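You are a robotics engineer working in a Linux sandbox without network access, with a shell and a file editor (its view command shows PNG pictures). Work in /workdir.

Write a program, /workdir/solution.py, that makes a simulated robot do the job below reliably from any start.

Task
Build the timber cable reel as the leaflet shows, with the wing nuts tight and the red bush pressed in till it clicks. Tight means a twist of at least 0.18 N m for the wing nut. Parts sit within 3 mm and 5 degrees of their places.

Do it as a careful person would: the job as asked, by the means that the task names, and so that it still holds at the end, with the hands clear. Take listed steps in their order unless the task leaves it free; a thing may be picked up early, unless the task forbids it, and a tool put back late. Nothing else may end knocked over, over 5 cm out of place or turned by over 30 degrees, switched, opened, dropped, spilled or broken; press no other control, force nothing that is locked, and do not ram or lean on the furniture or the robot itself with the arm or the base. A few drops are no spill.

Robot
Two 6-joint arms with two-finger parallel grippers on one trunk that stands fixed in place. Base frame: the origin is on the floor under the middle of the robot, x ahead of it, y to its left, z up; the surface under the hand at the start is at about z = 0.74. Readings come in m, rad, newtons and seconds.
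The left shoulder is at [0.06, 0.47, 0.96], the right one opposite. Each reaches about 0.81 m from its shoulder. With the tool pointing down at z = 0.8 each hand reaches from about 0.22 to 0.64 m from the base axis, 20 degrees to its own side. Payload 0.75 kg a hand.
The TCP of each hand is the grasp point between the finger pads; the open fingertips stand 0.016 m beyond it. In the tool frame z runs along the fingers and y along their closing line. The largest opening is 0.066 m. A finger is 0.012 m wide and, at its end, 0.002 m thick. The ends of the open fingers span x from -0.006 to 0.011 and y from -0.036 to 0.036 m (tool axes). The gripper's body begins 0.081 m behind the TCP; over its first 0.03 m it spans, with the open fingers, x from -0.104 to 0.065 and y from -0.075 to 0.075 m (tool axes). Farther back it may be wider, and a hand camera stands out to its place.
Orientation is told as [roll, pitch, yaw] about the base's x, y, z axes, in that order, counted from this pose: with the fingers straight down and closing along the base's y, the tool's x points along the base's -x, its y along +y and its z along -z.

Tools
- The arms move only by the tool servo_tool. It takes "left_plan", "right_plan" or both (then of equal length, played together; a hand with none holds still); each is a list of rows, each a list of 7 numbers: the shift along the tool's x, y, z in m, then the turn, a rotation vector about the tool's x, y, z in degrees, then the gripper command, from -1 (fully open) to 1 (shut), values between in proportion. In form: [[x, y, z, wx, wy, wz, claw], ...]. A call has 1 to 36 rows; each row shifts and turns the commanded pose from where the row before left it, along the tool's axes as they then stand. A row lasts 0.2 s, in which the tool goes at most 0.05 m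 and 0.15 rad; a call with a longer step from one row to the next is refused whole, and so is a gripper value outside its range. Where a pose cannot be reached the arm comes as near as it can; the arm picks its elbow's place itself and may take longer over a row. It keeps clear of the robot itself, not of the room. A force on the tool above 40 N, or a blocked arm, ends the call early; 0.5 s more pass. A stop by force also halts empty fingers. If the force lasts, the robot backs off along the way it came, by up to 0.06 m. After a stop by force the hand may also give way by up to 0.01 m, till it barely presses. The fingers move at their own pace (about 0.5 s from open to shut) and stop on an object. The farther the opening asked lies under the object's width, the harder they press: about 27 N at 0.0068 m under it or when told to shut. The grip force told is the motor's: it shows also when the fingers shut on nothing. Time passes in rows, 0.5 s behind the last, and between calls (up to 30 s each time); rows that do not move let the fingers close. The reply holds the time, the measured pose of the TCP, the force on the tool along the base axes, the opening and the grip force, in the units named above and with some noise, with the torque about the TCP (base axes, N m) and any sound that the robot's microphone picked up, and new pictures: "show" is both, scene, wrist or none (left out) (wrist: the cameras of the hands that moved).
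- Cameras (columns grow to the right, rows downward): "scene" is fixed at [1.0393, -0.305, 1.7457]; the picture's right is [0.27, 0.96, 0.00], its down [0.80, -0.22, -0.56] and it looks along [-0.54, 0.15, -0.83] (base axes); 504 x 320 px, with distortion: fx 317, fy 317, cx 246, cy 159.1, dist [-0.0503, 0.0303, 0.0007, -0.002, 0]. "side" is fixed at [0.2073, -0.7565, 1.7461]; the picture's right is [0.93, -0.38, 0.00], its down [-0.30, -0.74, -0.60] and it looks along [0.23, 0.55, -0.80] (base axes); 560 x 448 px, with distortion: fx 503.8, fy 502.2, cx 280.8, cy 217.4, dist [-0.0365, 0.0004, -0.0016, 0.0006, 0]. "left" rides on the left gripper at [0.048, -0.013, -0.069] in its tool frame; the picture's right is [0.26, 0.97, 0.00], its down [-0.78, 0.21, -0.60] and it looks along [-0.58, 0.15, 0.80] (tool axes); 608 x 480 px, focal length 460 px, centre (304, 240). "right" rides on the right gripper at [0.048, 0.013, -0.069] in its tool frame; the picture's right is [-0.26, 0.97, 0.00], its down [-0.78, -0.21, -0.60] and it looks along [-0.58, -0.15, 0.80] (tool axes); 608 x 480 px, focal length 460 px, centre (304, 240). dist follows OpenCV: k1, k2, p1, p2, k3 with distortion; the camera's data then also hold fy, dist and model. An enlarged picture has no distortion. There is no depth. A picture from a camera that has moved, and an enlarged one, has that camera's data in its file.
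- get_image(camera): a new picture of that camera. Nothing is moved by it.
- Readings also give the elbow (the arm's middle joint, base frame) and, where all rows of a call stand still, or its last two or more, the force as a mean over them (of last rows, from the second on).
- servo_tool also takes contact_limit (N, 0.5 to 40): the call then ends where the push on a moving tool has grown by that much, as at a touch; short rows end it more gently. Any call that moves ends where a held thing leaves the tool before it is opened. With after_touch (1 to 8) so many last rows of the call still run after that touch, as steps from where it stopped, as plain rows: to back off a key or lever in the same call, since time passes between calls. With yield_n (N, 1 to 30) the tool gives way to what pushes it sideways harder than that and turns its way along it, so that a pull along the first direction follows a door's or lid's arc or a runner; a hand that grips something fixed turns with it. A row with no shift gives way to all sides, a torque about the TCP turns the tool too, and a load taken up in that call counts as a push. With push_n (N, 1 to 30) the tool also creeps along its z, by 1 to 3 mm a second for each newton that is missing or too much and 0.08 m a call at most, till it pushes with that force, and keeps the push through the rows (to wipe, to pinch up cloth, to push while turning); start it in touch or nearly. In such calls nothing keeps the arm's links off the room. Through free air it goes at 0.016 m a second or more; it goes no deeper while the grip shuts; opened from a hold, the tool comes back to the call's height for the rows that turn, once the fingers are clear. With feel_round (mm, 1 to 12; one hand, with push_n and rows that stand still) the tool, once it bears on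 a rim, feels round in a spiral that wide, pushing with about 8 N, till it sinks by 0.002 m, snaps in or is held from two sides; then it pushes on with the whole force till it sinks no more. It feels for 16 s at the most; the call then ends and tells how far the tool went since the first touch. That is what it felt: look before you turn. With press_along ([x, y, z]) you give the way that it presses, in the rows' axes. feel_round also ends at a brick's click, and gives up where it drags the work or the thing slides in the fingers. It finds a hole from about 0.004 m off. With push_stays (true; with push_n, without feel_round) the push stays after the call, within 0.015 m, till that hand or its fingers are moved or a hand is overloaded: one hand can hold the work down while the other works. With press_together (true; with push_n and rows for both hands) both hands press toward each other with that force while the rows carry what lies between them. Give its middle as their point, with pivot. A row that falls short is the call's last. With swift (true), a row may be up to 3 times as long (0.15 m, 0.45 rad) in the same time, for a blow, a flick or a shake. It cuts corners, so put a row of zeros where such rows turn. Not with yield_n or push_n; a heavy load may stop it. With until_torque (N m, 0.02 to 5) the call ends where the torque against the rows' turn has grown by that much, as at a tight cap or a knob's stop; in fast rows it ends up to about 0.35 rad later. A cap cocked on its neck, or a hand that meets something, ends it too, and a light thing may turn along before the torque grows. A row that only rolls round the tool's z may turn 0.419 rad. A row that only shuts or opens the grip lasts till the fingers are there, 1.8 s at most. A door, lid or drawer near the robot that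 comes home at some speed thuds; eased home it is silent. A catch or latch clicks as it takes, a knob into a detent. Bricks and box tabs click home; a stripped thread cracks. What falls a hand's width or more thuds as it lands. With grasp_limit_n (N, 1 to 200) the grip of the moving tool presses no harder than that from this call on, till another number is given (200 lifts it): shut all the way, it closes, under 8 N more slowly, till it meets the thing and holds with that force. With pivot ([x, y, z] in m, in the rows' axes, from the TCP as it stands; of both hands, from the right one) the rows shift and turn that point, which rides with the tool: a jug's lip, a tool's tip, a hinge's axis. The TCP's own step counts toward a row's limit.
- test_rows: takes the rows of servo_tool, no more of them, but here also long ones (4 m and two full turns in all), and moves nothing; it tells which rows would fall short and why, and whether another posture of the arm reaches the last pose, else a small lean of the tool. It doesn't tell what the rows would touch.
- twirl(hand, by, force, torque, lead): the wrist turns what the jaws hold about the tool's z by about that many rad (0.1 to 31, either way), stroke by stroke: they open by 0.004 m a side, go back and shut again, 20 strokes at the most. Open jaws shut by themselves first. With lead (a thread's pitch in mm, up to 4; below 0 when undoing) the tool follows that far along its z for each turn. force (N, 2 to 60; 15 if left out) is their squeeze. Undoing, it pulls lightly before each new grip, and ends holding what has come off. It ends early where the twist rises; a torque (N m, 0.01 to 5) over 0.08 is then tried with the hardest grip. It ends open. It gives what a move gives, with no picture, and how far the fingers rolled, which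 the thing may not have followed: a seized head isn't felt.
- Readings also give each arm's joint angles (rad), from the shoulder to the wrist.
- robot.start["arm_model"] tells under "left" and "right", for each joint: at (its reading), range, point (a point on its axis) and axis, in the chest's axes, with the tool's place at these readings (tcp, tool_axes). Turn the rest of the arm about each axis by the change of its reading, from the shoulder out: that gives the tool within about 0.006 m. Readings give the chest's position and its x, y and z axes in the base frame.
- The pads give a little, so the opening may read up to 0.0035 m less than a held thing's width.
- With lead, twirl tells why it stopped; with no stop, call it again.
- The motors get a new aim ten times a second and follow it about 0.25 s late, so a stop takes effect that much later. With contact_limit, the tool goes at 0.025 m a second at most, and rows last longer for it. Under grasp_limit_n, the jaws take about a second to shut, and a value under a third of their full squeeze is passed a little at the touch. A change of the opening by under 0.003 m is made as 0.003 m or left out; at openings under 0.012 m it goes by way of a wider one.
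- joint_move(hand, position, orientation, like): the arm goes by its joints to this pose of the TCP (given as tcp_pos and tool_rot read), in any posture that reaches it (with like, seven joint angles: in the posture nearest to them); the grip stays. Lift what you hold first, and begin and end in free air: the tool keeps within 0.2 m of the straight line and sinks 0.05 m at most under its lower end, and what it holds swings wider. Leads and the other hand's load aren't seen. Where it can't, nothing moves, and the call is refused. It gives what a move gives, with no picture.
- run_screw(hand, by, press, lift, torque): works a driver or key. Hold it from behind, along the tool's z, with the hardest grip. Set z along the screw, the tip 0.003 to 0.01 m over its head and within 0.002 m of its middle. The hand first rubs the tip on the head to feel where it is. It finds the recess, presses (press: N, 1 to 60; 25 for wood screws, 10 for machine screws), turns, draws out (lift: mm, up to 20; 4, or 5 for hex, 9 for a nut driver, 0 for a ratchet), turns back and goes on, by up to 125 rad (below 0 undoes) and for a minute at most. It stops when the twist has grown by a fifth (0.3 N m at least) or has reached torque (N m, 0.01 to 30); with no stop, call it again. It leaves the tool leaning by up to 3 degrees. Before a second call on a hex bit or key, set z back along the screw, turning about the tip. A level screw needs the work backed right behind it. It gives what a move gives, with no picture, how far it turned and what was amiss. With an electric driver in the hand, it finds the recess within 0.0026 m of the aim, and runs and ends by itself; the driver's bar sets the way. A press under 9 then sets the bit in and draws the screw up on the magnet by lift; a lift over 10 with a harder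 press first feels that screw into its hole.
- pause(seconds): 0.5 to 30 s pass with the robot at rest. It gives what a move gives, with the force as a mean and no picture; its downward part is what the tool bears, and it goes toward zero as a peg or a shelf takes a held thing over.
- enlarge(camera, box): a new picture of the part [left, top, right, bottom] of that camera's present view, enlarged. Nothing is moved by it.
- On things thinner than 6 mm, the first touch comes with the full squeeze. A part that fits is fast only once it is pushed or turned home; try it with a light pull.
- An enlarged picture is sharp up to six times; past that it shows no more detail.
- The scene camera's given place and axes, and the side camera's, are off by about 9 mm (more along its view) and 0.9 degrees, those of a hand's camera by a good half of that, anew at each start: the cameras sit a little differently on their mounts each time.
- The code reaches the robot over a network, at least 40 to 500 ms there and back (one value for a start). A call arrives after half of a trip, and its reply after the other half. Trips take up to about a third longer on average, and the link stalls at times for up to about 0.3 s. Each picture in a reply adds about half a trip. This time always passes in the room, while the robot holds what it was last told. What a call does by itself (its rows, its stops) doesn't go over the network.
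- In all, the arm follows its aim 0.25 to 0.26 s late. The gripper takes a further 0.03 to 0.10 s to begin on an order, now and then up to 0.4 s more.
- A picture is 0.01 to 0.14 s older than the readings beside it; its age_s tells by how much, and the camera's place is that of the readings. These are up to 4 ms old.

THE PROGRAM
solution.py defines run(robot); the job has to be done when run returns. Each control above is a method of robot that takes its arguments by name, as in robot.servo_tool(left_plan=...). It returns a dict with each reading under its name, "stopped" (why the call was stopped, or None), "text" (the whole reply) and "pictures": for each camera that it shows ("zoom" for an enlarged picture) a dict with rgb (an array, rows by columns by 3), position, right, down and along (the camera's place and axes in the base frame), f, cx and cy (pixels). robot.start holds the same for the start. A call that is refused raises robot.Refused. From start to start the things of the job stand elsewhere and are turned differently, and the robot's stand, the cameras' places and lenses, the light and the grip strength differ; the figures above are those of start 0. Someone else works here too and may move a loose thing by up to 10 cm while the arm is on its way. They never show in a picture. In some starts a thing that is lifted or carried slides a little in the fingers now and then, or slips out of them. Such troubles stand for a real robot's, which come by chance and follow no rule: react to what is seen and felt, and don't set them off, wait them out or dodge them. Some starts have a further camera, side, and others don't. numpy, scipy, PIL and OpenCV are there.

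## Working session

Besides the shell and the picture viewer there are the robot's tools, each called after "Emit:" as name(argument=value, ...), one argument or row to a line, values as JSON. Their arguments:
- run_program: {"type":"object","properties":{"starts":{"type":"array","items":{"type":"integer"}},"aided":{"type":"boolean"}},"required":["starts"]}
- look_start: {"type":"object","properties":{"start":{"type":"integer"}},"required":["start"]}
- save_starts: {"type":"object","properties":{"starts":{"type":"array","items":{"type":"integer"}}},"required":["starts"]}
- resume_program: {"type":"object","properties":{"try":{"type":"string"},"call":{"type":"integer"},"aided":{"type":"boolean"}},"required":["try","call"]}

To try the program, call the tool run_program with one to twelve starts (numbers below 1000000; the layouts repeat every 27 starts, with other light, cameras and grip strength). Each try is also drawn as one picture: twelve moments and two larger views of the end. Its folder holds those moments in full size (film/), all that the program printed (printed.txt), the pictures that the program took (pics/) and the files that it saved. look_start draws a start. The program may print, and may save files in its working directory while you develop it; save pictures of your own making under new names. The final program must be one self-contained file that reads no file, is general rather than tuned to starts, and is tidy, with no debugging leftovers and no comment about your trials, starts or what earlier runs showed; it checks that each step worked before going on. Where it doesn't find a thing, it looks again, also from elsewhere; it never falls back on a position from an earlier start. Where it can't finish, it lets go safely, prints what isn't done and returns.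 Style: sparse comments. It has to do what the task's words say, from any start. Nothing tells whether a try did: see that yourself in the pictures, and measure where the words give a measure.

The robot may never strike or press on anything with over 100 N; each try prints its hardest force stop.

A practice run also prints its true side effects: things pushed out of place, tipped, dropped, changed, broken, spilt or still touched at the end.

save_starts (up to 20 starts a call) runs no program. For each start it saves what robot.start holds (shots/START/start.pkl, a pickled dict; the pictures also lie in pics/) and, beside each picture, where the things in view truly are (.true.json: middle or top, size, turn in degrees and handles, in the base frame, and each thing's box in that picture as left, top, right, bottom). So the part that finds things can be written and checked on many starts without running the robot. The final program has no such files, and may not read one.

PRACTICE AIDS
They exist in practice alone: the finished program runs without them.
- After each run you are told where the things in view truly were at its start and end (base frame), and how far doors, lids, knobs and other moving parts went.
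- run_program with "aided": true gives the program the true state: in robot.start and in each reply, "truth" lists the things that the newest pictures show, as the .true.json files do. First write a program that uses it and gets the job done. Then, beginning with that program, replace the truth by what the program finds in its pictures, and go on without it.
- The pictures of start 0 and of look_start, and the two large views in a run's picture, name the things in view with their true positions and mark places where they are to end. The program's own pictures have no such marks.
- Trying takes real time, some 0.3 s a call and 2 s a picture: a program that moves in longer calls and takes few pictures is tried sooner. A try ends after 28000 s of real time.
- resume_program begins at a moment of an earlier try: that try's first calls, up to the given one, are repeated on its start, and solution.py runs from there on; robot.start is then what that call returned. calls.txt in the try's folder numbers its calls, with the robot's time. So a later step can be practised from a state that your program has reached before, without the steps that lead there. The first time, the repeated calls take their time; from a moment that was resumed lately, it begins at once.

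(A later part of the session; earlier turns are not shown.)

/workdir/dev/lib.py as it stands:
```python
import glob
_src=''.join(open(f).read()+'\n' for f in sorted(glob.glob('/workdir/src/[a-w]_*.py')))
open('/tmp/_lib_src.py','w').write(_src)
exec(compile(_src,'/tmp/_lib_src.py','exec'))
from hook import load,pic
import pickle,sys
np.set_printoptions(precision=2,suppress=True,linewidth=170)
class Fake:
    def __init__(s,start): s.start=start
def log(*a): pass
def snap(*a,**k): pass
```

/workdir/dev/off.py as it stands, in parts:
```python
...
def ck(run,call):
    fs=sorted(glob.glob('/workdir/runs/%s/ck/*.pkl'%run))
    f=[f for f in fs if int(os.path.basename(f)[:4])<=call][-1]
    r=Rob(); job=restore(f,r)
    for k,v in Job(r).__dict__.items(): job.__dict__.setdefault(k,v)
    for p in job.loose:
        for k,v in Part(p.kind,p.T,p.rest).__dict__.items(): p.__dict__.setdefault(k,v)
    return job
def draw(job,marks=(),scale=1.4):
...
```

```bash
cd /workdir; cat src/h_survey.py src/x_dev.py src/y_exp.py; cat dev/off.py dev/replay.py
```

```text
# ---------------------------------------------------------------- getting ready

LOOKOUTS = [(0.36, 0.08), (0.56, 0.08), (0.56, 0.33), (0.36, 0.33), (0.36, 0.58), (0.54, 0.58)]
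AS_LAID_OUT = {TUBE: (0, 0), STAVE: (0, 6), UPPER: (0, 0), WASHER: (0, 16), NUT: (1, 3), BUSH: (0, 0)}
WITHIN_REACH = 0.478


class Site(Workplace):
    """Finds the parts and brings the lower flange within the right arm's reach."""

    def lookouts(self, arm):
        return [np.array([x, -y * arm.mirror, BENCH]) for x, y in LOOKOUTS]

    def reel_guesses(self):
        for arm in self.arms:
            self.park(arm)
        cameras = [name for name in ('scene', 'side') if name in self.robot.start['pictures']]
        views = [View(self.robot.get_image(camera=name)['pictures'][name]) for name in cameras]
        yield from sorted((disc for view in views for disc in wooden_discs(view)), key=lambda disc: -disc[0])
        for arm in self.arms:
            for target in self.lookouts(arm):
                view = self.view_of(arm, target, 0.45)
                yield from wooden_discs(view) if view else []

    def first_sight(self):
        for _, guess in self.reel_guesses():
            view = self.view_of(self.right, at(guess), 0.38)
            fit = view and rough_lower(view, guess, 0.08)
            log('first sight', at(guess), fit and fit.share)
            if fit and fit.share > 0.62 and fit.seen > 150:
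                return view, fit.T
        raise Trouble('the lower flange was not found')

    def calibrate(self, attempt):
        calibration = Calibration(self.arms, None)
        calibration.add(*self.first_sight())
        for arm in self.arms:
            views = [view for view in calibration.sightings if view.arm is arm]
            for seed, count in enumerate((8, 4, 0)):
                if not count:
                    raise Trouble('the sightings of the lower flange do not agree')
                for q in calibration.stations(arm, Room(self.ground), count, seed + 3 * attempt):
                    self.go(arm, arm.true(q), rest=1, show='wrist')
                    views.append(arm.look())
                    fit = rough_lower(views[-1], calibration.flange, 0.06)
                    log('  station', round(fit.share, 2), fit.seen, gap(fit.T, calibration.flange) * 1e3)
                    views[-1].shed()
                    if fit.share > 0.65 and fit.seen > 150:
                        calibration.add(views[-1], fit.T)
                        calibration.solve([arm])
                calibration.add_fingers(views)
                calibration.solve([arm])
                arm.doubt = 13
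                calibration.revise(views)
                calibration.solve([arm])
                misses = calibration.misses([arm])
                log('calibrated', arm.side, len(misses), np.linalg.norm(misses, axis=-1), arm.error * 1e3, at(calibration.flange) * 1e3)
                if sum(norm(miss) < 6 for miss in misses) >= max(7, 0.75 * len(misses)):
                    break
            for view in views:
                view.refresh()
            self.bench.learn_tint(views, calibration.flange)
            for view in views:
                self.bench.add(view)
            self.views += views + self.overview(arm)
        self.reel = calibration.flange

    def overview(self, arm, turn=0.0, distance=0.42):
        views = [view for view in (self.view_of(arm, target, distance, turn) for target in self.lookouts(arm)) if view]
        for view in views:
            view.wide = True
            self.bench.add(view)
        return views

    def placed(self, kind):
        return [part for part in self.loose if part.kind is kind]

    def missing(self, kind):
        return kind.count - len(self.placed(kind)) - sum(other is kind for other, _ in self.built)

    def enter(self, parts):
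        """Takes up those of the found parts that are not yet known."""
        for part in parts:
            known = [other.middle for other in self.placed(part.kind)]
            known += [put(self.reel @ seat, kind.middle) for kind, seat in self.built if kind is part.kind]
            new = all(norm((part.middle - middle)[:2]) > min(part.kind.radius, 0.02) for middle in known)
            log('  found', part.kind.name, round(part.score, 2), part.middle * 1e3, part.kind.rests.index(part.rest), new)
            if new and part.score > 0.36 and self.missing(part.kind) > 0:
                self.loose.append(part)

    def survey(self):
        for attempt in range(3):
            try:
                self.views = []
                self.calibrate(attempt)
                break
            except Trouble:
                if attempt == 2:
                    raise
                self.bench = Bench()
        views = [view for view in self.views if view.wide]
        for attempt in range(3):
            for kind, (rest, support) in AS_LAID_OUT.items():
                if self.missing(kind):
                    self.enter(find_parts(views, kind, [kind.rests[rest]], [BENCH + support * MM]))
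            if attempt == 2 or not any(self.missing(kind) for kind in KINDS):
                break
            views = [view for view in self.views if not view.wide]
            if attempt:
                views = self.overview(self.left, 0.9, 0.36) + self.overview(self.right, -0.9, 0.36)
        self.views = []
        self.map_ground()

    def map_ground(self):
        """Places the stave rack and the washer board by what stands on them, and the leaflet."""
        staves, washers = (np.array([part.middle for part in self.placed(kind)]) for kind in (STAVE, WASHER))
        if len(staves) < 5 or len(washers) < 2:
            raise Trouble('the staves and washers were not found')
        yaw = np.angle(np.sum([np.exp(2j * yaw_of(part.T)) for part in self.placed(STAVE)]) * -1) / 2
        spread = staves @ rot(Z * yaw)
        rack = flat(*(rot(Z * yaw) @ (spread.min(0) + spread.max(0)) / 2)[:2], BENCH, yaw)
        offset = np.median(put(inv(rack), washers)[:, 0])
        holders = paint([(RACK, rack), (BOARD, rack @ flat(offset, 0, 0, np.pi * (offset > 0)))])
        self.top = self.bench.top(np.maximum(holders, paint([(LOWER, self.reel)] + self.things())) > 0)
        self.ground = np.maximum(holders, self.bench.leaflet(self.top))
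        for part in self.placed(NUT):
            under = np.median(holders[cell_of(put(part.T, NUT.skin))])
            part.T = part.seated(part.T, BENCH + min(under, 8 * MM))
        log('rack', at(rack) * 1e3, yaw / DEG, offset)

    def sweep(self, target):
        """The cells that the lower flange passes on its way to the target."""
        start, way = at(self.reel)[:2], (target - at(self.reel))[:2]
        share = np.clip((CELLS - start) @ way / (way @ way + 1e-9), 0, 1)
        return np.linalg.norm(CELLS - start - share[..., None] * way, axis=2) < RIM_RADIUS + 0.02

    def building_site(self):
        """The best place for the lower flange: near the right arm, with room left to hand parts over."""
        here, small = at(self.reel), [part for part in self.loose if part.kind is not UPPER]
        fixed = np.maximum(self.ground, paint([(UPPER.shape, part.T) for part in self.placed(UPPER)])) > 0
        clear, inside = depth_in(~fixed), depth_in(self.top)
        free = depth_in(self.top & ~fixed & (paint(self.things()) == 0))
        handover = (12 * np.maximum(distance_to(self.right.base) - 0.5, 0) + 25 * np.maximum(0.06 - free, 0)
                    + 5 * np.maximum(distance_to(self.left.base) - 0.5, 0) + 9 * (free < 0.04))
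        places, handover = CELLS[::3, ::3][handover[::3, ::3] < 4], handover[::3, ::3][handover[::3, ::3] < 4]
        choices = []
        for span, turn in itertools.product(np.arange(0.42, 0.475, 0.01), np.arange(-0.5, 0.5, 0.015)):
            target = self.right.base * (1, 1, 0) + span * heading(bearing(here - self.right.base) + turn) + Z * BENCH
            path = here + np.linspace(0, 1, 30)[:, None] * (target - here)
            room = clear[cell_of(path)]
            if inside[cell_of(target)] > 0.1 and room.min() > min(room[0] - 3 * MM, 0.128):
                blockers = sum(np.linalg.norm(path - part.middle, axis=1).min() < 0.165 for part in small if part.kind is not STAVE)
                passing = np.min(handover[np.linalg.norm(places - target[:2], axis=1) > 0.175], initial=4)
                cost = (3 * norm(target - here) + 0.3 * blockers + passing + 15 * max(span - 0.455, 0)
                        + 30 * max(0.145 - room[-1], 0) + 30 * max(0.125 - inside[cell_of(target)], 0))
                choices.append((cost, target))
        if not choices:
            raise Trouble('there is no room for the reel within reach')
        log('site', *min(choices, key=lambda choice: choice[0]))
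        return min(choices, key=lambda choice: choice[0])[1]

    def bring_near(self):
        """One step toward the building site: a part out of the way, or a pull on the flange."""
        target = self.building_site()
        swept = self.sweep(target)
        for part in self.loose:
            if part.kind not in (UPPER, STAVE) and swept[cell_of(put(part.T, part.kind.skin))].any():
                if self.ground[cell_of(part.middle)] == 0:
                    return self.shift(part, grown(swept.astype(np.uint8), 0.02) > 0, onward=False)
        self.drag(target)

    def drag(self, target):
        arm, room, way = self.right, Room(self.heights()), target - at(self.reel)
        choices = []
        for rod, turn, pitch in itertools.product(RODS, (0, 0.8, -0.8), (0, 0.25, 0.5, 0.75)):
            R = downward(bearing(at(self.reel) - arm.base) + turn, pitch)
            T = pose(put(self.reel, rod + Z * (ROD_TOP - 0.022)) - R @ (PAD, 0, TIP - 6 * MM), R)
            cost = self.access(arm, room, T, 0.034) + self.access(arm, Room(self.ground), moved(T, way), 0.034)
            choices.append((cost - 2 * unit(self.reel[:3, :3] @ rod) @ unit(way), inv(self.reel) @ T))
        cost, hold = min(choices, key=lambda choice: choice[0])
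        if cost == np.inf:
            raise Trouble('no rod of the lower flange is within reach')
        arm.opening = 0.034
        self.go(arm, self.reel @ hold @ BACK, rest=1, show='wrist')
        goal = self.sight_reel(arm.look()) @ hold
        if norm(target - at(self.reel) - way) < 0.01:
            arm.glide(goal, 0.015)
            arm.settle(goal, within=1.5 * MM, upright=4 * MM, tries=3)
            arm.opening = 0
            arm.send([np.zeros(6)] * 2)
            log('drag', way * 1e3, arm.width)
            if 3 * MM < arm.width < 11 * MM:
                start = arm.tool
                arm.glide(moved(start, way), 0.008)
                self.reel = moved(self.reel, (at(arm.tool) - at(start)) * (1, 1, 0))
            arm.grip(0.034)
            arm.glide(arm.raised(arm.tool @ BACK, 0), 0.015)
            self.find_reel()

    def find_reel(self):
        """Looks for the reel near its last place, and takes it to have turned by the least that fits."""
        shape, seat = (DECK_SHAPE, UPPER_SEAT) if self.decked else (LOWER, np.eye(4))
        for arm, turn in itertools.product([arm for arm in self.arms if arm.part is None], (0, 0.9, -0.9)):
            view = self.view_of(arm, at(self.reel @ seat), 0.36, turn)
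            if view:
                T = best_pose([in_wood(view)], OUTLINE, [self.reel @ seat], square(0.13, 5 * MM), 5)[1]
                T = Fit([view], RIM, T, [0.02, 0.02, 2 * MM, 0.01, 0.01, 0.001], (14, 8, 4, 2)).T
                turns = [flat(T[0, 3], T[1, 3], BENCH, yaw_of(self.reel) + a) for a in np.arange(-44, 45, 2) * DEG]
                scores = [best_pose([view], shape, [U @ seat], square(2 * MM, 2 * MM), 2.5, self.on_reel(U))[0] for U in turns]
                last, self.reel = self.reel, turns[int(np.argmax(scores))]
                try:
                    return self.sight_reel(view)
                except Moved:
                    self.reel = last
        raise Moved()

    def on_reel(self, reel):
        return [(kind.shape, reel @ seat) for kind, seat in self.built if kind is not UPPER]

    def sight_reel(self, view, held=(), reach=6 * MM):
        """The reel's pose as this picture has it; it is also kept for later."""
        seen = self.see_reel(view, held, reach)
        if seen is None:
            raise Moved()
        self.reel = flat(seen[0, 3], seen[1, 3], BENCH, yaw_of(seen))
        return seen

import sys, os, pickle, gzip, time, traceback
sys.path.insert(0, '/workdir/dev')
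from hook import Logged
DEV = {}
def log(*a):
    r = DEV['robot']
    print('%d %.0f' % (r.n, r.clock), *a, file=DEV['f'], flush=True)
def snap(tag, view, items, others=()):
    img = np.ascontiguousarray(view.rgb[..., ::-1]).copy()
    img = cv2.resize(img, None, fx=1.5, fy=1.5, interpolation=cv2.INTER_CUBIC)
    for k, (s, T) in enumerate(items):
        for u in view.project(put(T, view.edges(s, T, others if k == 0 else ())[0])):
            cv2.circle(img, tuple(int(x) for x in np.round(((u + .5) * 1.5 - .5) * 16)), 16, [(0, 0, 255), (0, 255, 0)][k % 2], -1, cv2.LINE_AA, 4)
    cv2.putText(img, '%d %s' % (DEV['robot'].n, tag), (5, 22), 0, .8, (0, 255, 255), 2)
    os.makedirs('snaps', exist_ok=True)
    cv2.imwrite('snaps/%04d_%s.jpg' % (DEV['robot'].n, tag), img, [1, 85])
    DEV.setdefault('views', {})[DEV['robot'].n] = 1
    pickle.dump((DEV['robot'].n, tag, view.arm and (view.arm.side, view.arm.error, view.load), [T for _, T in items]), DEV['sf']); DEV['sf'].flush()
def rep(tag, arm):
    if tag in ('shut',): return
    r = arm.reply
    log('   ', tag, 'p', at(arm.tool) * 1e3, 'q6 %.3f' % r['right_joint angles'][6], 'w %.1f' % (r['right_width'] * 1e3), 'F', r['right_contact_force'], 'Tz', r['right_wrist_torque'][2], r['stopped'], r.get('sound', ''), 'sl', arm.slack * 1e3,
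          [(t['centre'], t['tilt'], t['yaw']) for t in r.get('truth', []) if ('nut' in t['name'] or 'bush' in t['name']) and t['centre'][2] > .85] if r['pictures'] else '')
def _ids():
    d = {}
    for i, k in enumerate(KINDS):
        d['k%d' % i] = k; d['s%d' % i] = k.shape
        for j, r in enumerate(k.rests): d['r%d_%d' % (i, j)] = r
        for j, g in enumerate(k.grasps): d['g%d_%d' % (i, j)] = g
    for c in (Job, Arm, Part, Bench, View): d['c' + c.__name__] = c
    return d
def save(job, name):
    ids = {id(v): k for k, v in _ids().items()}; ids[id(job.robot)] = 'robot'
    class P(pickle.Pickler):
        def persistent_id(s, o): return ids.get(id(o))
    keep = [(a, a.reply, a.looked) for a in job.arms]
    for a in job.arms: a.reply = {k: ({} if k == 'pictures' else v) for k, v in a.reply.items()}; a.looked = None
    b = job.bench; job.bench = copy.copy(b)
    job.bench.plain, job.bench.white, job.bench.shown = (x.astype(np.float16) for x in (b.plain, b.white, b.shown))
    os.makedirs('ck', exist_ok=True)
    with gzip.open(name, 'wb', 1) as f: P(f, 2).dump(job)
    job.bench = b
    for a, r, l in keep: a.reply, a.looked = r, l
def restore(name, robot):
    ids = _ids(); ids['robot'] = robot
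    class U(pickle.Unpickler):
        def persistent_load(s, k): return ids[k]
    job = U(gzip.open(name)).load()
    b = job.bench; b.plain, b.white, b.shown = (x.astype(float) for x in (b.plain, b.white, b.shown))
    return job
class Fake:
    def __init__(s, robot):
        s.start = pickle.load(open('/workdir/shots/0/start.pkl', 'rb'))
def run(robot):
    np.set_printoptions(precision=1, suppress=True, linewidth=190)
    resumed = robot.start['clock'] > 0
    n0 = 0
    if resumed:
        import glob
        key = np.array([robot.start['right_tcp_pos'][i] + robot.start['left_tcp_pos'][i] for i in (0, 1)])
        print('key', key * 1e3, robot.start['clock'])
        want = open('/workdir/dev/resume.txt').read().split()
        name = glob.glob('/workdir/runs/%s/ck/%04d_*.pkl' % (want[0], int(want[1])))[0]
        print(name)
        n0 = int(os.path.basename(name).split('_')[0])
    robot = Logged(robot, n0)
    DEV.update(robot=robot, f=open('dbg.txt', 'w'), sf=open('snaps.pkl', 'wb'))
    if resumed:
        job = restore(name, robot); log('resumed', name)
        for a in job.arms: a.read(robot.start)
        for p in job.loose:
            for k, v in Part(p.kind, p.T, p.rest).__dict__.items(): p.__dict__.setdefault(k, v)
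        for k, v in Job(Fake(robot)).__dict__.items(): job.__dict__.setdefault(k, v)
    else:
        job = Job(robot)
    step = job.step
    def stepped():
        r = robot.last
        if job.top is not None and 'right_tcp_pos' in r and 'left_tcp_pos' in r:
            del job.step
            save(job, 'ck/%04d_%.4f_%.4f.pkl' % (robot.n, r['right_tcp_pos'][0] + r['left_tcp_pos'][0], r['right_tcp_pos'][1] + r['left_tcp_pos'][1]))
            job.step = stepped
        log('=== step', len(job.built), 'cpu', round(time.process_time()), 'pics', robot.npic)
        return step()
    job.step = stepped
    try:
        if 'experiment' in globals(): experiment(job)
        else:
            trouble = job.work()
            job.finish()
            print('Not done: %s (%s).' % (job.undone(), trouble) if trouble else 'The reel is built.')
    except BaseException:
        log(traceback.format_exc()); print(traceback.format_exc()[-300:])
    print('built', len(job.built), 'calls', robot.n, 'pics', robot.npic, 'cpu', round(time.process_time()), 'clock', robot.clock)
def experiment(job):
    import re
    robot=job.robot
    del job.step
    job.survey()
    save(job, 'ck/%04d_survey.pkl' % robot.n)
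    print([(k.name, job.missing(k)) for k in KINDS if job.missing(k)])
    if abs(job.reel[0,3]-0.452)<0.02 and abs(job.reel[1,3]+0.087)<0.02:
        arm=job.right
        job.park(job.left); arm.parked=False; job.park(arm)
        T0=arm.chain(arm.q+arm.slack)[0]
        def row(A,B):
            d=gap(inv(A)@B,np.eye(4)); return [float(v) for v in np.r_[d[:3],d[3:]/DEG]]+[-1.0]
        for y in (0.0,-0.12,-0.3,-0.7):
          for yaw in (0,1.57,2.9) if y>-.2 else (0,):
            for z in (0.76,0.78,0.8,0.82,0.85,0.88,0.92,0.97):
                Ps=[T0,pose((0.4,y*.5-.2,1.0),downward(yaw/2)),pose((0.36,y,0.95),downward(yaw)),pose((0.34,y,z),downward(yaw))]+[pose((x,y,z),downward(yaw)) for x in np.arange(0.30,0.1,-0.01)]
                t=robot.test_rows(right_plan=[row(a,b) for a,b in zip(Ps,Ps[1:])])['text']
                log('probe',y,yaw,z,t[:330].replace('\n',' | '))
from lib import *
import gzip,os,time
_x=open('/workdir/src/x_dev.py').read()
exec(_x[_x.index('def _ids'):_x.index('class Fake')])
class Rob:
    class Refused(Exception): pass
    def __init__(s): s.start=pickle.load(open('/workdir/shots/0/start.pkl','rb'))
def ck(run,call):
    fs=sorted(glob.glob('/workdir/runs/%s/ck/*.pkl'%run))
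    f=[f for f in fs if int(os.path.basename(f)[:4])<=call][-1]
    r=Rob(); job=restore(f,r)
    for k,v in Job(r).__dict__.items(): job.__dict__.setdefault(k,v)
    for p in job.loose:
        for k,v in Part(p.kind,p.T,p.rest).__dict__.items(): p.__dict__.setdefault(k,v)
    return job
def draw(job,marks=(),scale=1.4):
    h=job.heights()
    im=np.zeros(tuple(GRID)+(3,),np.uint8); im[job.top]=(70,110,70)
    im[h>0]=cv2.applyColorMap(np.clip(np.sqrt(h/0.34)*255,0,255).astype(np.uint8),cv2.COLORMAP_JET)[h>0]
    def px(p): c=cell_of(p); return int(c[1]),int(c[0])
    for a in job.arms:
        for r in (.4,.5,.58): cv2.circle(im,(int((a.base[1]-WORK_LOW[1])/CELL),int((a.base[0]-WORK_LOW[0])/CELL)),int(r/CELL),(200,200,200),1)
    for m in marks: cv2.circle(im,px(m),3,(255,0,255),-1)
    for p in job.loose:
        if p.kind is NUT: cv2.line(im,px(p.middle),px(p.middle+p.T[:3,2]*.03),(255,255,255),1)
    return cv2.resize(im[::-1,::-1],None,fx=scale,fy=scale,interpolation=cv2.INTER_NEAREST)
from off import *
import lib,resource
class Replay:
    class Refused(Exception): pass
    def __init__(s,run):
        s.L=load(run); s.n=0; s.start=s.get()
    def get(s):
        r=dict(s.L[s.n][3]); r['pictures']={c:pic(p) for c,p in r['pictures'].items()}; return r
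    def __getattr__(s,name):
        def g(**k):
            s.n+=1; assert s.L[s.n][1]==name,(s.n,name); return s.get()
        return g
def truth(run):
    th=[]
    for n,_,_,r in load(run):
        for t in r.get('truth') or []:
            if not any(t['name']==u['name'] and np.allclose(t['centre'],u['centre'],atol=.002) for u in th): th.append(t)
    return th
if __name__=='__main__':
  for run in sys.argv[1:]:
    r=Replay(run); job=Job(r); t=time.process_time()
    try: job.survey()
    except Exception as e: print(run,'ERR',repr(e)); continue
    os.chdir('/workdir/runs/'+run); save(job,'ck/%04d_survey.pkl'%r.n)
    th=truth(run); out=[]
    for k in KINDS:
        T=[np.array(t['centre']) for t in th if k.name in t['name']]
        P=[p.middle for p in job.placed(k)]
        if T: out.append('%s %d/%d %.0f'%(k.name[:5],len(P),k.count,max(min([norm((p-t)[:2]) for p in P]+[9]) for t in T)*1e3))
    print(run,r.n,out,'cpu %.0f'%(time.process_time()-t),'MB',resource.getrusage(0).ru_maxrss//1024,flush=True)
```

```bash
cd /workdir; cat src/i_job.py
```

```text
# ---------------------------------------------------------------- building

SEATS = {TUBE: [flat(0, 0, FLOOR)],
         STAVE: [flat(0, 0, FLOOR, a) @ pose(X * 72.5 * MM) for a in np.arange(22.5, 360, 45) * DEG],
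         UPPER: [UPPER_SEAT],
         WASHER: [pose(rod + Z * DECK) for rod in RODS],
         NUT: [pose(rod + Z * (DECK + 4 * MM)) for rod in RODS],
         BUSH: [flat(0, 0, DECK + 8.5 * MM)]}

PATIENCE = 24
FIRST_TURN, WRIST_END, LEAD = 5.0, 2.7, PITCH / (2 * np.pi)


class Job(Site):
    def empty_seats(self, kind):
        return [seat for seat in SEATS[kind]
                if not any(other is kind and norm(at(taken) - at(seat)) < 0.01 for other, taken in self.built)]

    def next_seat(self, kind):
        """The far seats first, so that the last and tightest one is nearest to the arm."""
        def way_round(seat):
            return (bearing(at(self.reel @ seat) - at(self.reel)) - bearing(self.right.base - at(self.reel)) - 0.4) % (2 * np.pi)
        return min(self.empty_seats(kind), key=way_round)

    def fetch(self, kind, seat, turns, leaning, opening=None, grasps=None):
        """Takes such a part in the right hand, for the seat under one of those turns; None if it is only brought nearer."""
        parts = sorted(self.placed(kind), key=lambda part: norm(part.middle - self.right.base) + 0.1 * len(part.failed))
        if not parts:
            return self.search(kind)
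        goals = [(0, self.reel @ seat @ flat(0, 0, 0, turn)) for turn in turns]
        grasps = [grasp for grasp in grasps or kind.grasps if grasp.tilt < leaning]
        cost, grasp, goal = self.best_move(self.right, parts[0], grasps, goals, leaning, opening)
        log('fetch', kind.name, round(cost, 2))
        if cost > 3 + parts[0].hops:
            return self.shift(parts[0])
        seat = inv(self.reel) @ goal
        self.pick(self.right, parts[0], grasp)
        return seat

    def aim(self, seat):
        """The tool's pose that seats the held part, by a look at both the part and the reel."""
        arm = self.right
        view = arm.look()
        held = self.see_held(arm, view)
        return self.sight_reel(view, [held]) @ seat @ inv(arm.held)

    def insert(self, goal, depth, beyond=5 * MM, least=None):
        """Lines the part up over an opening that deep and lowers it in. True if it went home."""
        arm, foot = self.right, at(self.right.held)
        entry = moved(goal, Z * (depth - 1 * MM))
        arm.line_up(entry, foot)
        level = put(entry, foot)[2]
        entered = arm.dip(foot, level - 5 * MM, 8 * MM) < level - 2.5 * MM
        left = arm.press(goal, beyond, 0.005) if entered else depth
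        log('  insert', entered, gap(arm.tool @ arm.held, goal @ arm.held) * 1e3)
        self.check_hold(arm)
        if left > (least or 3.5 * MM):
            arm.glide(moved(arm.tool, Z * (depth + 6 * MM - arm.tool[2, 3] + goal[2, 3])), 0.01)
        return left <= (least or 3.5 * MM)

    def approach(self, seat, offset, aim=None):
        """Takes the held part near its seat and aims from there."""
        arm = self.right
        for last in (False, True):
            self.go(arm, moved(self.reel @ seat @ inv(arm.held), offset), rest=1, show='wrist')
            try:
                return (aim or self.aim)(seat)
            except Moved:
                if last:
                    raise
                self.find_reel()

    def lower_in(self, seat, offset, depth, aim=None, **options):
        arm = self.right
        goal = self.approach(seat, offset, aim)
        for attempt in range(4):
            if self.insert(moved(goal, heading(attempt * 2.4) * (attempt > 1) * 1.5 * MM), depth, **options):
                return
            arm.glide(moved(goal, offset), 0.015, rest=1, show='wrist')
            goal = (aim or self.aim)(seat)
        raise Trouble('the %s does not go in' % arm.part.kind.name)

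    def leave(self, seat, room=6 * MM):
        arm, part = self.right, self.right.part
        self.check_hold(arm)
        self.let_go(arm, room)
        self.record(part, seat)

    def record(self, part, seat):
        """Counts the part as built, and checks that it sits in its seat."""
        arm = self.right
        self.loose.remove(part)
        self.built.append((part.kind, seat))
        arm.opening = OPENING
        arm.follow([arm.q], rest=2, show='wrist')
        self.confirm(self.built[-1], arm.look())

    def sits(self, view, entry):
        """Whether this picture shows the built part in its seat."""
        kind, seat = entry
        reel = self.see_reel(view)
        if reel is None or kind is UPPER:
            return reel is not None and lean_of(reel) < 0.03 and abs(reel[2, 3] - BENCH) < 3.5 * MM
        built, self.built = self.built, [other for other in self.built if other is not entry]
        seen = self.see(view, Part(kind, reel @ seat, kind.rests[0]), 2 * MM)
        self.built = built
        if seen is None:
            return False
        miss = gap(seen @ pose(kind.middle), reel @ seat @ pose(kind.middle))
        log('  sits', kind.name, miss * 1e3)
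        return norm(miss[:2]) < 3 * MM and abs(miss[2]) < 3.5 * MM

    def confirm(self, entry, view):
        """Checks a built part in that picture, and if need be from other sides."""
        kind, seat = entry
        if self.sits(view, entry):
            return
        for turn in (0, 1.2, -1.2):
            view = self.view_of(self.right, put(self.reel @ seat, kind.middle), 0.22, turn)
            if view and self.sits(view, entry):
                return
        self.find_reel()
        self.built = [other for other in self.built if other is not entry]
        raise Lost(Part(kind, self.reel @ seat, kind.rests[0]), at(self.reel @ seat))

    def inspect(self, kinds):
        """Checks that the built parts of those kinds are all still in their seats."""
        self.find_reel()
        view = self.view_of(self.right, at(self.reel) + Z * DECK, 0.26) or self.right.look()
        for entry in list(self.built):
            if entry[0] in kinds:
                self.confirm(entry, view)

    def fit_tube(self, seat):
        seat = self.fetch(TUBE, seat, TURNS, 0.6)
        if seat is not None:
            self.lower_in(seat, Z * 0.03, PLY - FLOOR)
            self.leave(seat)

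    def fit_stave(self, seat):
        seat = self.fetch(STAVE, seat, [0], 0.55, 0.025)
        if seat is not None:
            self.lower_in(seat, Z * 0.022 + (self.reel @ seat)[:3, 0] * 0.014, PLY - FLOOR)
            self.leave(seat, 4 * MM)

    def aim_from_aside(self, seat):
        """Like aim, but the flange hides the reel from its own hand's camera, so the left one looks."""
        arm = self.right
        self.see_held(arm, arm.look())
        view = self.view_of(self.left, at(self.reel) + Z * 0.07, 0.36, lean=0.6, beside=True)
        if view is None:
            return self.reel @ seat @ inv(arm.held)
        held = arm.tool @ arm.held
        fit = Fit([view], UPPER.shape, held, [4 * MM, 4 * MM, 3 * MM, 0.02, 0.02, 0.02], (10, 6, 3, 2))
        reel = self.see_reel(view, [(UPPER.shape, fit.T)])
        log('  aside', round(fit.share, 2), fit.seen, gap(fit.T, held) * 1e3)
        snap('aside', view, [(UPPER.shape, fit.T)])
        if reel is None:
            raise Moved()
        if fit.share > 0.6:
            self.reel = moved(self.reel, (at(reel @ seat) - at(fit.T) - at(self.reel) + at(held)) * (1, 1, 0))
        return self.reel @ seat @ inv(arm.held)

    def fit_upper(self, seat):
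        self.inspect([TUBE, STAVE])
        seat = self.fetch(UPPER, seat, np.arange(4) * np.pi / 2, 0.6)
        if seat is not None:
            depth = ROD_TOP - seat[2, 3]
            self.lower_in(seat, Z * (depth + 0.014), depth, self.aim_from_aside, beyond=10 * MM)
            self.leave(seat)

    def fit_washer(self, seat):
        seat = self.fetch(WASHER, seat, TURNS, 0.2)
        if seat is not None:
            self.lower_in(seat, Z * 0.04, ROD_TOP - DECK, beyond=3 * MM)
            self.leave(seat)

    def start_nut(self, seat):
        """Sets the held nut on its rod and turns it till a light pull no longer lifts it."""
        arm = self.right
        seats = [moved(seat, Z * THREAD) @ flat(0, 0, 0, turn) for turn in TURNS]
        seat = min(seats, key=lambda seat: abs(arm.unchain(self.reel @ seat @ inv(arm.held))[5] + FIRST_TURN / 2))
        for _ in range(4):
            goal, foot = self.approach(seat, Z * 0.025), at(arm.held)
            arm.line_up(goal, foot)
            height = arm.dip(foot, put(goal, foot)[2] - 2.5 * MM, 0)
            log('  on rod', (height - put(goal, foot)[2]) * 1e3, foot * 1e3)
            arm.roll(FIRST_TURN, 0.3, until_torque=0.2)
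            rep('started', arm)
            self.check_hold(arm)
            start, height = arm.q, put(arm.tool, foot)[2]
            arm.follow([arm.dipped(foot, height + 8 * MM)], bearing_on=True)
            rep('pulled', arm)
            if put(arm.tool, foot)[2] < height + 3 * MM:
                arm.follow([start], lead=0)
                return flat(*at(seat)[:2], seat[2, 3] - FIRST_TURN * LEAD, yaw_of(inv(self.reel) @ arm.tool @ arm.held))
            arm.glide(moved(arm.tool, Z * 0.015), 0.01)
        raise Trouble('the wing nut does not take the thread')

    def fit_nut(self, seat):
        if self.fetch(NUT, seat, TURNS, 0.1, grasps=BY_BARREL) is not None:
            nut = self.right.part
            nut.begun, nut.failed = self.start_nut(seat), []
            nut.T = self.let_go(self.right)

    def by_wings(self, nut):
        """The tool's pose on the nut's wing tips that leaves the wrist the longest stroke."""
        poses = [nut.T @ flat(0, 0, 0, turn) @ BY_WINGS.T for turn in (0, np.pi)]
        return min(poses, key=lambda T: (self.right.unchain(T)[5] + WRIST_END) % (2 * np.pi))

    def wind(self, nut):
        """Runs a started nut down by its wing tips, stroke by stroke, till it is tight."""
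        arm, drags = self.right, [0.06]
        seat = min(SEATS[NUT], key=lambda seat: norm(at(seat) - at(nut.begun)))
        nut.T, arm.opening = self.reel @ nut.begun, BY_WINGS.opening
        self.go(arm, self.by_wings(nut) @ BACK, rest=1, show='wrist')
        view = arm.look()
        nut.T = self.sight_reel(view) @ nut.begun
        for stroke in range(24):
            seen = self.see(view, nut, 4 * MM)
            if seen is None:
                self.doubt(nut, 'the wing nut is not seen on its rod')
            nut.T = nut.seated(seen, BENCH + max(nut.begun[2, 3], seat[2, 3]))
            goal = min((nut.T @ flat(0, 0, 0, turn) @ BY_WINGS.T for turn in (0, np.pi)), key=lambda T: norm(gap(T, arm.tool)))
            if not stroke:
                arm.glide(goal, 0.015)
            arm.settle(goal, within=1.3 * MM, upright=1.8 * MM, tries=4)
            arm.grip(0)
            rep('shut', arm)
            start, tight = arm.q[5], False
            if abs(arm.width - BY_WINGS.width + 1.5 * MM) < 2 * MM:
                if arm.roll(WRIST_END - start, 0.2, until_torque=0.15):
                    drags.append(arm.twist)
                else:
                    tight = self.tighten() - np.median(drags) > 0.21
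                rep('turned %.1f' % ((nut.begun[2, 3] - seat[2, 3]) * 1e3), arm)
            nut.T = nut.T @ flat(0, 0, (start - arm.q[5]) * LEAD, start - arm.q[5])
            nut.begun = flat(*at(seat)[:2], nut.T[2, 3] - BENCH, yaw_of(inv(self.reel) @ nut.T))
            arm.grip(BY_WINGS.opening)
            if tight:
                arm.glide(arm.raised(arm.tool @ BACK, 0), 0.015)
                return self.record(nut, flat(*at(seat), yaw_of(nut.begun)))
            arm.roll(arm.unchain(self.by_wings(nut))[5] - arm.bend(arm.q)[5] - arm.q[5], show='wrist')
            view = arm.look()
        raise Trouble('the wing nut does not come tight')

    def tighten(self):
        """Turns on in small steps, till finger-tight or the fingers slip; gives the twist that was reached."""
        arm, twists = self.right, [0.0] * 3
        width, best = arm.width, 0.0
        while len(twists) < 16 and arm.q[5] < WRIST_END + 0.1 and arm.width > width - 0.5 * MM and best < 0.36:
            arm.roll(0.04)
            twists.append(arm.twist)
            best = max(best, np.mean(twists[-3:]))
        log('  tighten', twists, best)
        return best

    def fit_bush(self, seat):
        seat = self.fetch(BUSH, seat, TURNS, 0.3)
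        if seat is not None:
            bush, self.right.clicked = self.right.part, False
            self.lower_in(seat, Z * 0.035, SPIGOT, beyond=2 * MM, least=4.5 * MM)
            self.check_hold(self.right)
            bush.begun, bush.failed = seat, []
            bush.T = self.let_go(self.right)

    def press_home(self, bush):
        """Presses on the bush's collar with the fingertips, harder and harder till it clicks."""
        arm, room = self.right, Room(self.heights(bush))
        if not arm.clicked:
            bush.T, arm.opening = self.reel @ bush.begun, ON_COLLAR[0].opening
            grasp = min(ON_COLLAR, key=lambda grasp: self.access(arm, room, bush.T @ grasp.T, grasp.opening))
            self.go(arm, bush.T @ grasp.T @ BACK, rest=1, show='wrist')
            view = arm.look()
            bush.T = self.sight_reel(view) @ bush.begun
            seen = self.see(view, bush, 4 * MM)
            if seen is None or norm((at(seen) - at(bush.T))[:2]) > 4 * MM:
                self.doubt(bush, 'the bush is not seen in the hub')
            goal = bush.T @ grasp.T
            arm.line_up(moved(goal, Z * 4 * MM), np.array([PAD, 0, TIP]))
            q = arm.solve(goal, -0.06)
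            for beyond in np.arange(0, 39, 6) * MM:
                going = arm.follow([arm.borne_down(q, beyond)], rest=2, bearing_on=True)
                rep('press %d' % (beyond * 1e3), arm)
                if arm.clicked or not going or arm.tool[2, 3] < goal[2, 3] - 5 * MM:
                    break
            arm.follow([arm.q], lead=0)
            arm.glide(goal @ BACK, 0.015)
            if not arm.clicked:
                raise Trouble('the bush does not click')
        self.record(bush, bush.begun)

    def doubt(self, part, why):
        """Gives a half-fitted part up for lost once it has been missed a few times."""
        part.failed.append(why)
        raise Lost(part, part.middle) if len(part.failed) > 2 else Trouble(why)

    def search(self, kind, place=None):
        """Looks for missing parts of that kind, lying in any way: first near that place, then all over."""
        levels = [0, 7 * MM, PLY] + [DECK] * self.decked
        rounds = [(arm, target, turn) for turn in (0, 0.9, -0.9) for arm in self.arms for target in self.lookouts(arm)]
        if place is not None:
            arm = min(self.arms, key=lambda arm: norm(place - arm.base))
            rounds = [(arm, np.r_[place[:2], BENCH], turn) for turn in (0, 0.9)] + sorted(
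                rounds, key=lambda look: norm(look[1] - place) + abs(look[2]))
        for arm, target, turn in rounds:
            view = self.view_of(arm, target, 0.38, turn)
            if view:
                found = find_parts([view], kind, kind.rests, BENCH + np.array(levels), None, self.on_reel(self.reel))
                self.enter(self.supported(part) for part in found)
                if not self.missing(kind):
                    return
        if not self.placed(kind):
            raise Trouble('a %s cannot be found' % kind.name)

    def supported(self, part):
        """The part, put on the level of what lies under it."""
        flanges = [(Shape(1).bulk(cylinder(RIM_RADIUS, 0, DECK if self.decked else PLY)), self.reel)]
        flanges += [(Shape(1).bulk(cylinder(RIM_RADIUS, 0, PLY)), other.T) for other in self.placed(UPPER)]
        level = np.maximum(np.minimum(self.ground, 8 * MM), paint(flanges))[cell_of(part.middle)]
        log('  supported', part.T[2, 3] - part.rest.T[2, 3] - BENCH, level)
        part.T = part.seated(part.T, BENCH + level)
        return part

    def step(self):
        """Does the next piece of the job. False once nothing is left."""
        if self.top is None:
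            self.survey()
            return True
        if not self.built and norm((at(self.reel) - self.right.base)[:2]) > WITHIN_REACH:
            self.bring_near()
            return True
        for part in self.loose:
            if part.begun is not None:
                (self.wind if part.kind is NUT else self.press_home)(part)
                return True
        steps = self.fit_tube, self.fit_stave, self.fit_upper, self.fit_washer, self.fit_nut, self.fit_bush
        for kind, fit in zip(KINDS, steps):
            if self.empty_seats(kind):
                fit(self.next_seat(kind))
                return True
        self.inspect([UPPER, NUT, BUSH])
        return False

    def put_away(self, arm):
        """Sets down what the hand holds, at a free place."""
        part, room = arm.part, Room(self.heights(arm.part))
        goals = [(cost + (rest is not part.kind.rests[0]), flat(*spot, yaw) @ rest.T, rest)
                 for cost, spot in self.spots(part, {arm}) for yaw in TURNS for rest in {part.kind.rests[0], part.rest}]
        goals = [(cost + self.access(arm, room, goal @ inv(arm.held), arm.grasp.opening), goal, rest) for cost, goal, rest in goals]
        cost, goal, rest = min(goals, key=lambda goal: goal[0], default=[np.inf] * 3)
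        if cost == np.inf:
            raise Trouble('there is no room to set the %s down' % part.kind.name)
        self.set_down(arm, goal, rest)

    def withdraw(self, arm):
        """Opens an empty hand and draws it back, if it is among things."""
        if arm.part is None and Room(self.heights()).over(np.vstack(hand_at(arm.tool, arm.width)), 10) < 0.02:
            arm.grip(min(max(arm.width + 0.012, arm.opening), OPENING))
            with contextlib.suppress(Trouble):
                arm.glide(arm.raised(arm.tool @ BACK, 0), 0.015)

    def recover(self, trouble):
        """Gets the hands clear and finds out how things stand."""
        for arm in self.arms:
            self.withdraw(arm)
        if isinstance(trouble, Lost) and trouble.part in self.loose:
            self.loose.remove(trouble.part)
        if isinstance(trouble, Moved):
            self.find_reel()
        for arm in self.arms:
            if arm.part is not None:
                self.put_away(arm)
        if isinstance(trouble, Lost):
            self.search(trouble.part.kind, trouble.place)

    def work(self):
        """Goes on till the reel is built, or till many steps in a row have brought it no further."""
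        trouble, most, idle = None, 0, 0
        while idle < PATIENCE:
            try:
                if trouble:
                    self.recover(trouble)
                    trouble = None
                if not self.step():
                    return None
            except (Trouble, self.robot.Refused) as error:
                log('TROUBLE', repr(error))
                trouble = error
            most, idle = max(most, len(self.built)), (idle + 1) * (len(self.built) <= most)
        return trouble or Trouble('no step brings the job any further')

    def finish(self):
        """Lets go of anything held and takes the hands clear."""
        for action in (self.lay_down, self.withdraw, self.park):
            for arm in self.arms:
                with contextlib.suppress(Trouble, self.robot.Refused):
                    action(arm)

    def lay_down(self, arm):
        if arm.part is not None:
            try:
                self.put_away(arm)
            finally:
                if arm.part is not None:
                    cargo = put(arm.tool @ arm.held, arm.part.kind.skin)
                    arm.touch_down(moved(arm.tool, -Z * Room(self.heights(arm.part)).over(cargo, 2)))
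                    self.let_go(arm)

    def undone(self):
        left = [(len(self.empty_seats(kind)), kind.name) for kind in KINDS]
        return ', '.join('%d x %s' % pair for pair in left if pair[0]) or 'the last check'
```

View /workdir/start0/pics/000_side.png

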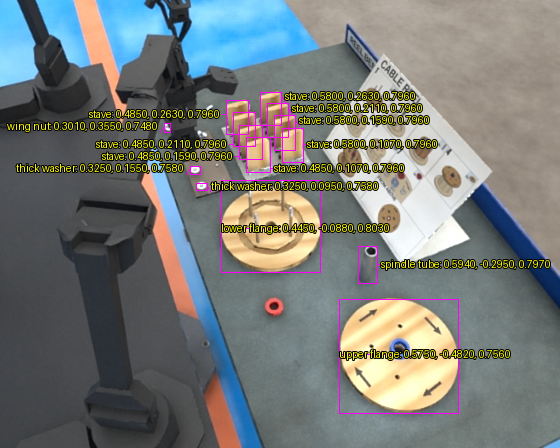

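```bash
cd /workdir; cat dev/lib.py dev/hook.py dev/ed.py dev/sn.py; ls runs | tail -50 | tr '\n' ' '; df -h . | tail -1; free -m; nproc
```

```text
import glob
_src=''.join(open(f).read()+'\n' for f in sorted(glob.glob('/workdir/src/[a-w]_*.py')))
open('/tmp/_lib_src.py','w').write(_src)
exec(compile(_src,'/tmp/_lib_src.py','exec'))
from hook import load,pic
import pickle,sys
np.set_printoptions(precision=2,suppress=True,linewidth=170)
class Fake:
    def __init__(s,start): s.start=start
def log(*a): pass
def snap(*a,**k): pass
import pickle, time
class Logged:
    """Wraps the robot and logs every call."""
    def __init__(s, robot, n0=0):
        s._r=robot; s.start=robot.start; s.Refused=robot.Refused; s.n=n0; s._f=open('log.pkl','wb'); s.t0=time.time(); s.npic=0
        s._dump('start',{},robot.start)
    def _dump(s,name,k,r):
        s.last=r; s.clock=r.get('clock',getattr(s,'clock',0))
        q={a:b for a,b in r.items() if a!='pictures'}
        q['pictures']={c:{a:b for a,b in p.items() if a!='rgb'} for c,p in r.get('pictures',{}).items()}
        for c in q['pictures']: q['pictures'][c]['sum']=int(r['pictures'][c]['rgb'][::7,::7].sum()); s.npic+=1
        pickle.dump((s.n,name,k,q),s._f); s._f.flush()
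    def __getattr__(s,name):
        f=getattr(s._r,name)
        def g(**k):
            r=f(**k); s.n+=1; s._dump(name,k,r); return r
        return g
def load(run, pics=True):
    import glob, cv2, os, json, numpy as np
    d=run if '/' in run else '/workdir/runs/'+run
    L=[]
    with open(d+'/log.pkl','rb') as f:
        while True:
            try: L.append(pickle.load(f))
            except EOFError: break
    files={}
    for j in sorted(glob.glob(d+'/pics/*.json'),key=lambda x:int(os.path.basename(x).split('_')[0])):
        if j.endswith('true.json'): continue
        files.setdefault(os.path.basename(j).split('_')[1][:-5],[]).append((j[:-5]+'.png',json.load(open(j))))
    for n,name,k,r in L:
        for c,p in r['pictures'].items():
            fl=files.get(c,[])
            for i,(fn,js) in enumerate(fl):
                if np.allclose(js['position'],p['position'],atol=1e-6) and abs(js['cx']-p['cx'])<.06 and abs(js.get('age_s',0)-p.get('age_s',0))<1e-6:
                    p['file']=fn; del fl[:i+1]; break
    return L
def pic(p):
    import cv2
    q=dict(p); q['rgb']=cv2.imread(p['file'])[...,::-1].copy(); return q
def edit(p,*pairs):
    p='/workdir/src/'+p; s=open(p).read()
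    for a,b in zip(pairs[::2],pairs[1::2]):
        if isinstance(a,tuple):
            i=s.index(a[0]); j=s.index(a[1],i+1) if a[1] else len(s); s=s[:i]+b+s[j:]
        else:
            assert s.count(a)==1,(s.count(a),a); s=s.replace(a,b)
    open(p,'w').write(s)
import sys,glob,cv2,numpy as np
run=sys.argv[1]; ims=[]
for a in sys.argv[2:]:
    for f in sorted(glob.glob(f'/workdir/runs/{run}/snaps/{int(a.split("_")[0]):04d}_{a.split("_")[1] if "_" in a else "*"}.jpg')): ims.append(cv2.imread(f))
n=len(ims); c=1 if n==1 else 2 if n<=4 else 3
if n>1: ims=[cv2.resize(i,None,fx=.8 if n<=4 else .6,fy=.8 if n<=4 else .6,interpolation=cv2.INTER_AREA) for i in ims]
while len(ims)%c: ims.append(ims[0]*0)
cv2.imwrite('/workdir/v/a.png',np.vstack([np.hstack(ims[i:i+c]) for i in range(0,len(ims),c)]))
014_start0 014_start22 014_start25 015_start0 016_start0 017_start0 018_start0 019_start0 020_start0 021_start0 022_start0 023_start1 023_start10 023_start12 023_start14 023_start2 023_start5 023_start8 023_start9 024_start27 024_start28 024_start29 024_start30 024_start31 024_start32 024_start33 024_start34 024_start35 024_start36 024_start37 024_start38 025_start0 025_start1 025_start29 025_start32 025_start39 025_start40 025_start41 025_start42 025_start43 025_start44 026_start45 026_start46 026_start47 026_start48 026_start49 026_start50 026_start51 026_start52 026_start53 /dev/vda        252G  2.6G   79G   4% /
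               total        used        free      shared  buff/cache   available
Mem:            3984         349        3503          13         363        3634
Swap:              0           0           0
2
```

```bash
cd /workdir/dev; cat > maps.py <<'E'
from off import *
R={}
for f in sorted(glob.glob('/workdir/runs/02[4-6]*/ck/*_survey.pkl')):
    run=f.split('/')[3]; R[int(run.split('start')[1])%27]=run
if __name__=='__main__':
    ims=[]
    for l in [int(a) for a in sys.argv[1:]]:
        job=ck(R[l],9999); im=draw(job,scale=1)[70:,40:-20].copy(); cv2.putText(im,'%d %s'%(l,R[l]),(5,20),0,.6,(255,255,255),1); ims.append(im)
    while len(ims)%2: ims.append(ims[0]*0)
    cv2.imwrite('/workdir/v/a.png',np.vstack([np.hstack(ims[i:i+2]) for i in range(0,len(ims),2)]))
    print(R)
E
python3 maps.py 0 2 3 4 5 6 7 8 9 10
```

```text
{0: '025_start0', 1: '025_start1', 3: '024_start30', 4: '024_start31', 6: '024_start33', 7: '024_start34', 8: '024_start35', 9: '024_start36', 10: '024_start37', 11: '024_start38', 2: '025_start29', 5: '025_start32', 12: '025_start39', 13: '025_start40', 14: '025_start41', 15: '025_start42', 16: '025_start43', 17: '025_start44', 18: '026_start45', 19: '026_start46', 20: '026_start47', 21: '026_start48', 22: '026_start49', 23: '026_start50', 24: '026_start51', 25: '026_start52', 26: '026_start53'}
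```

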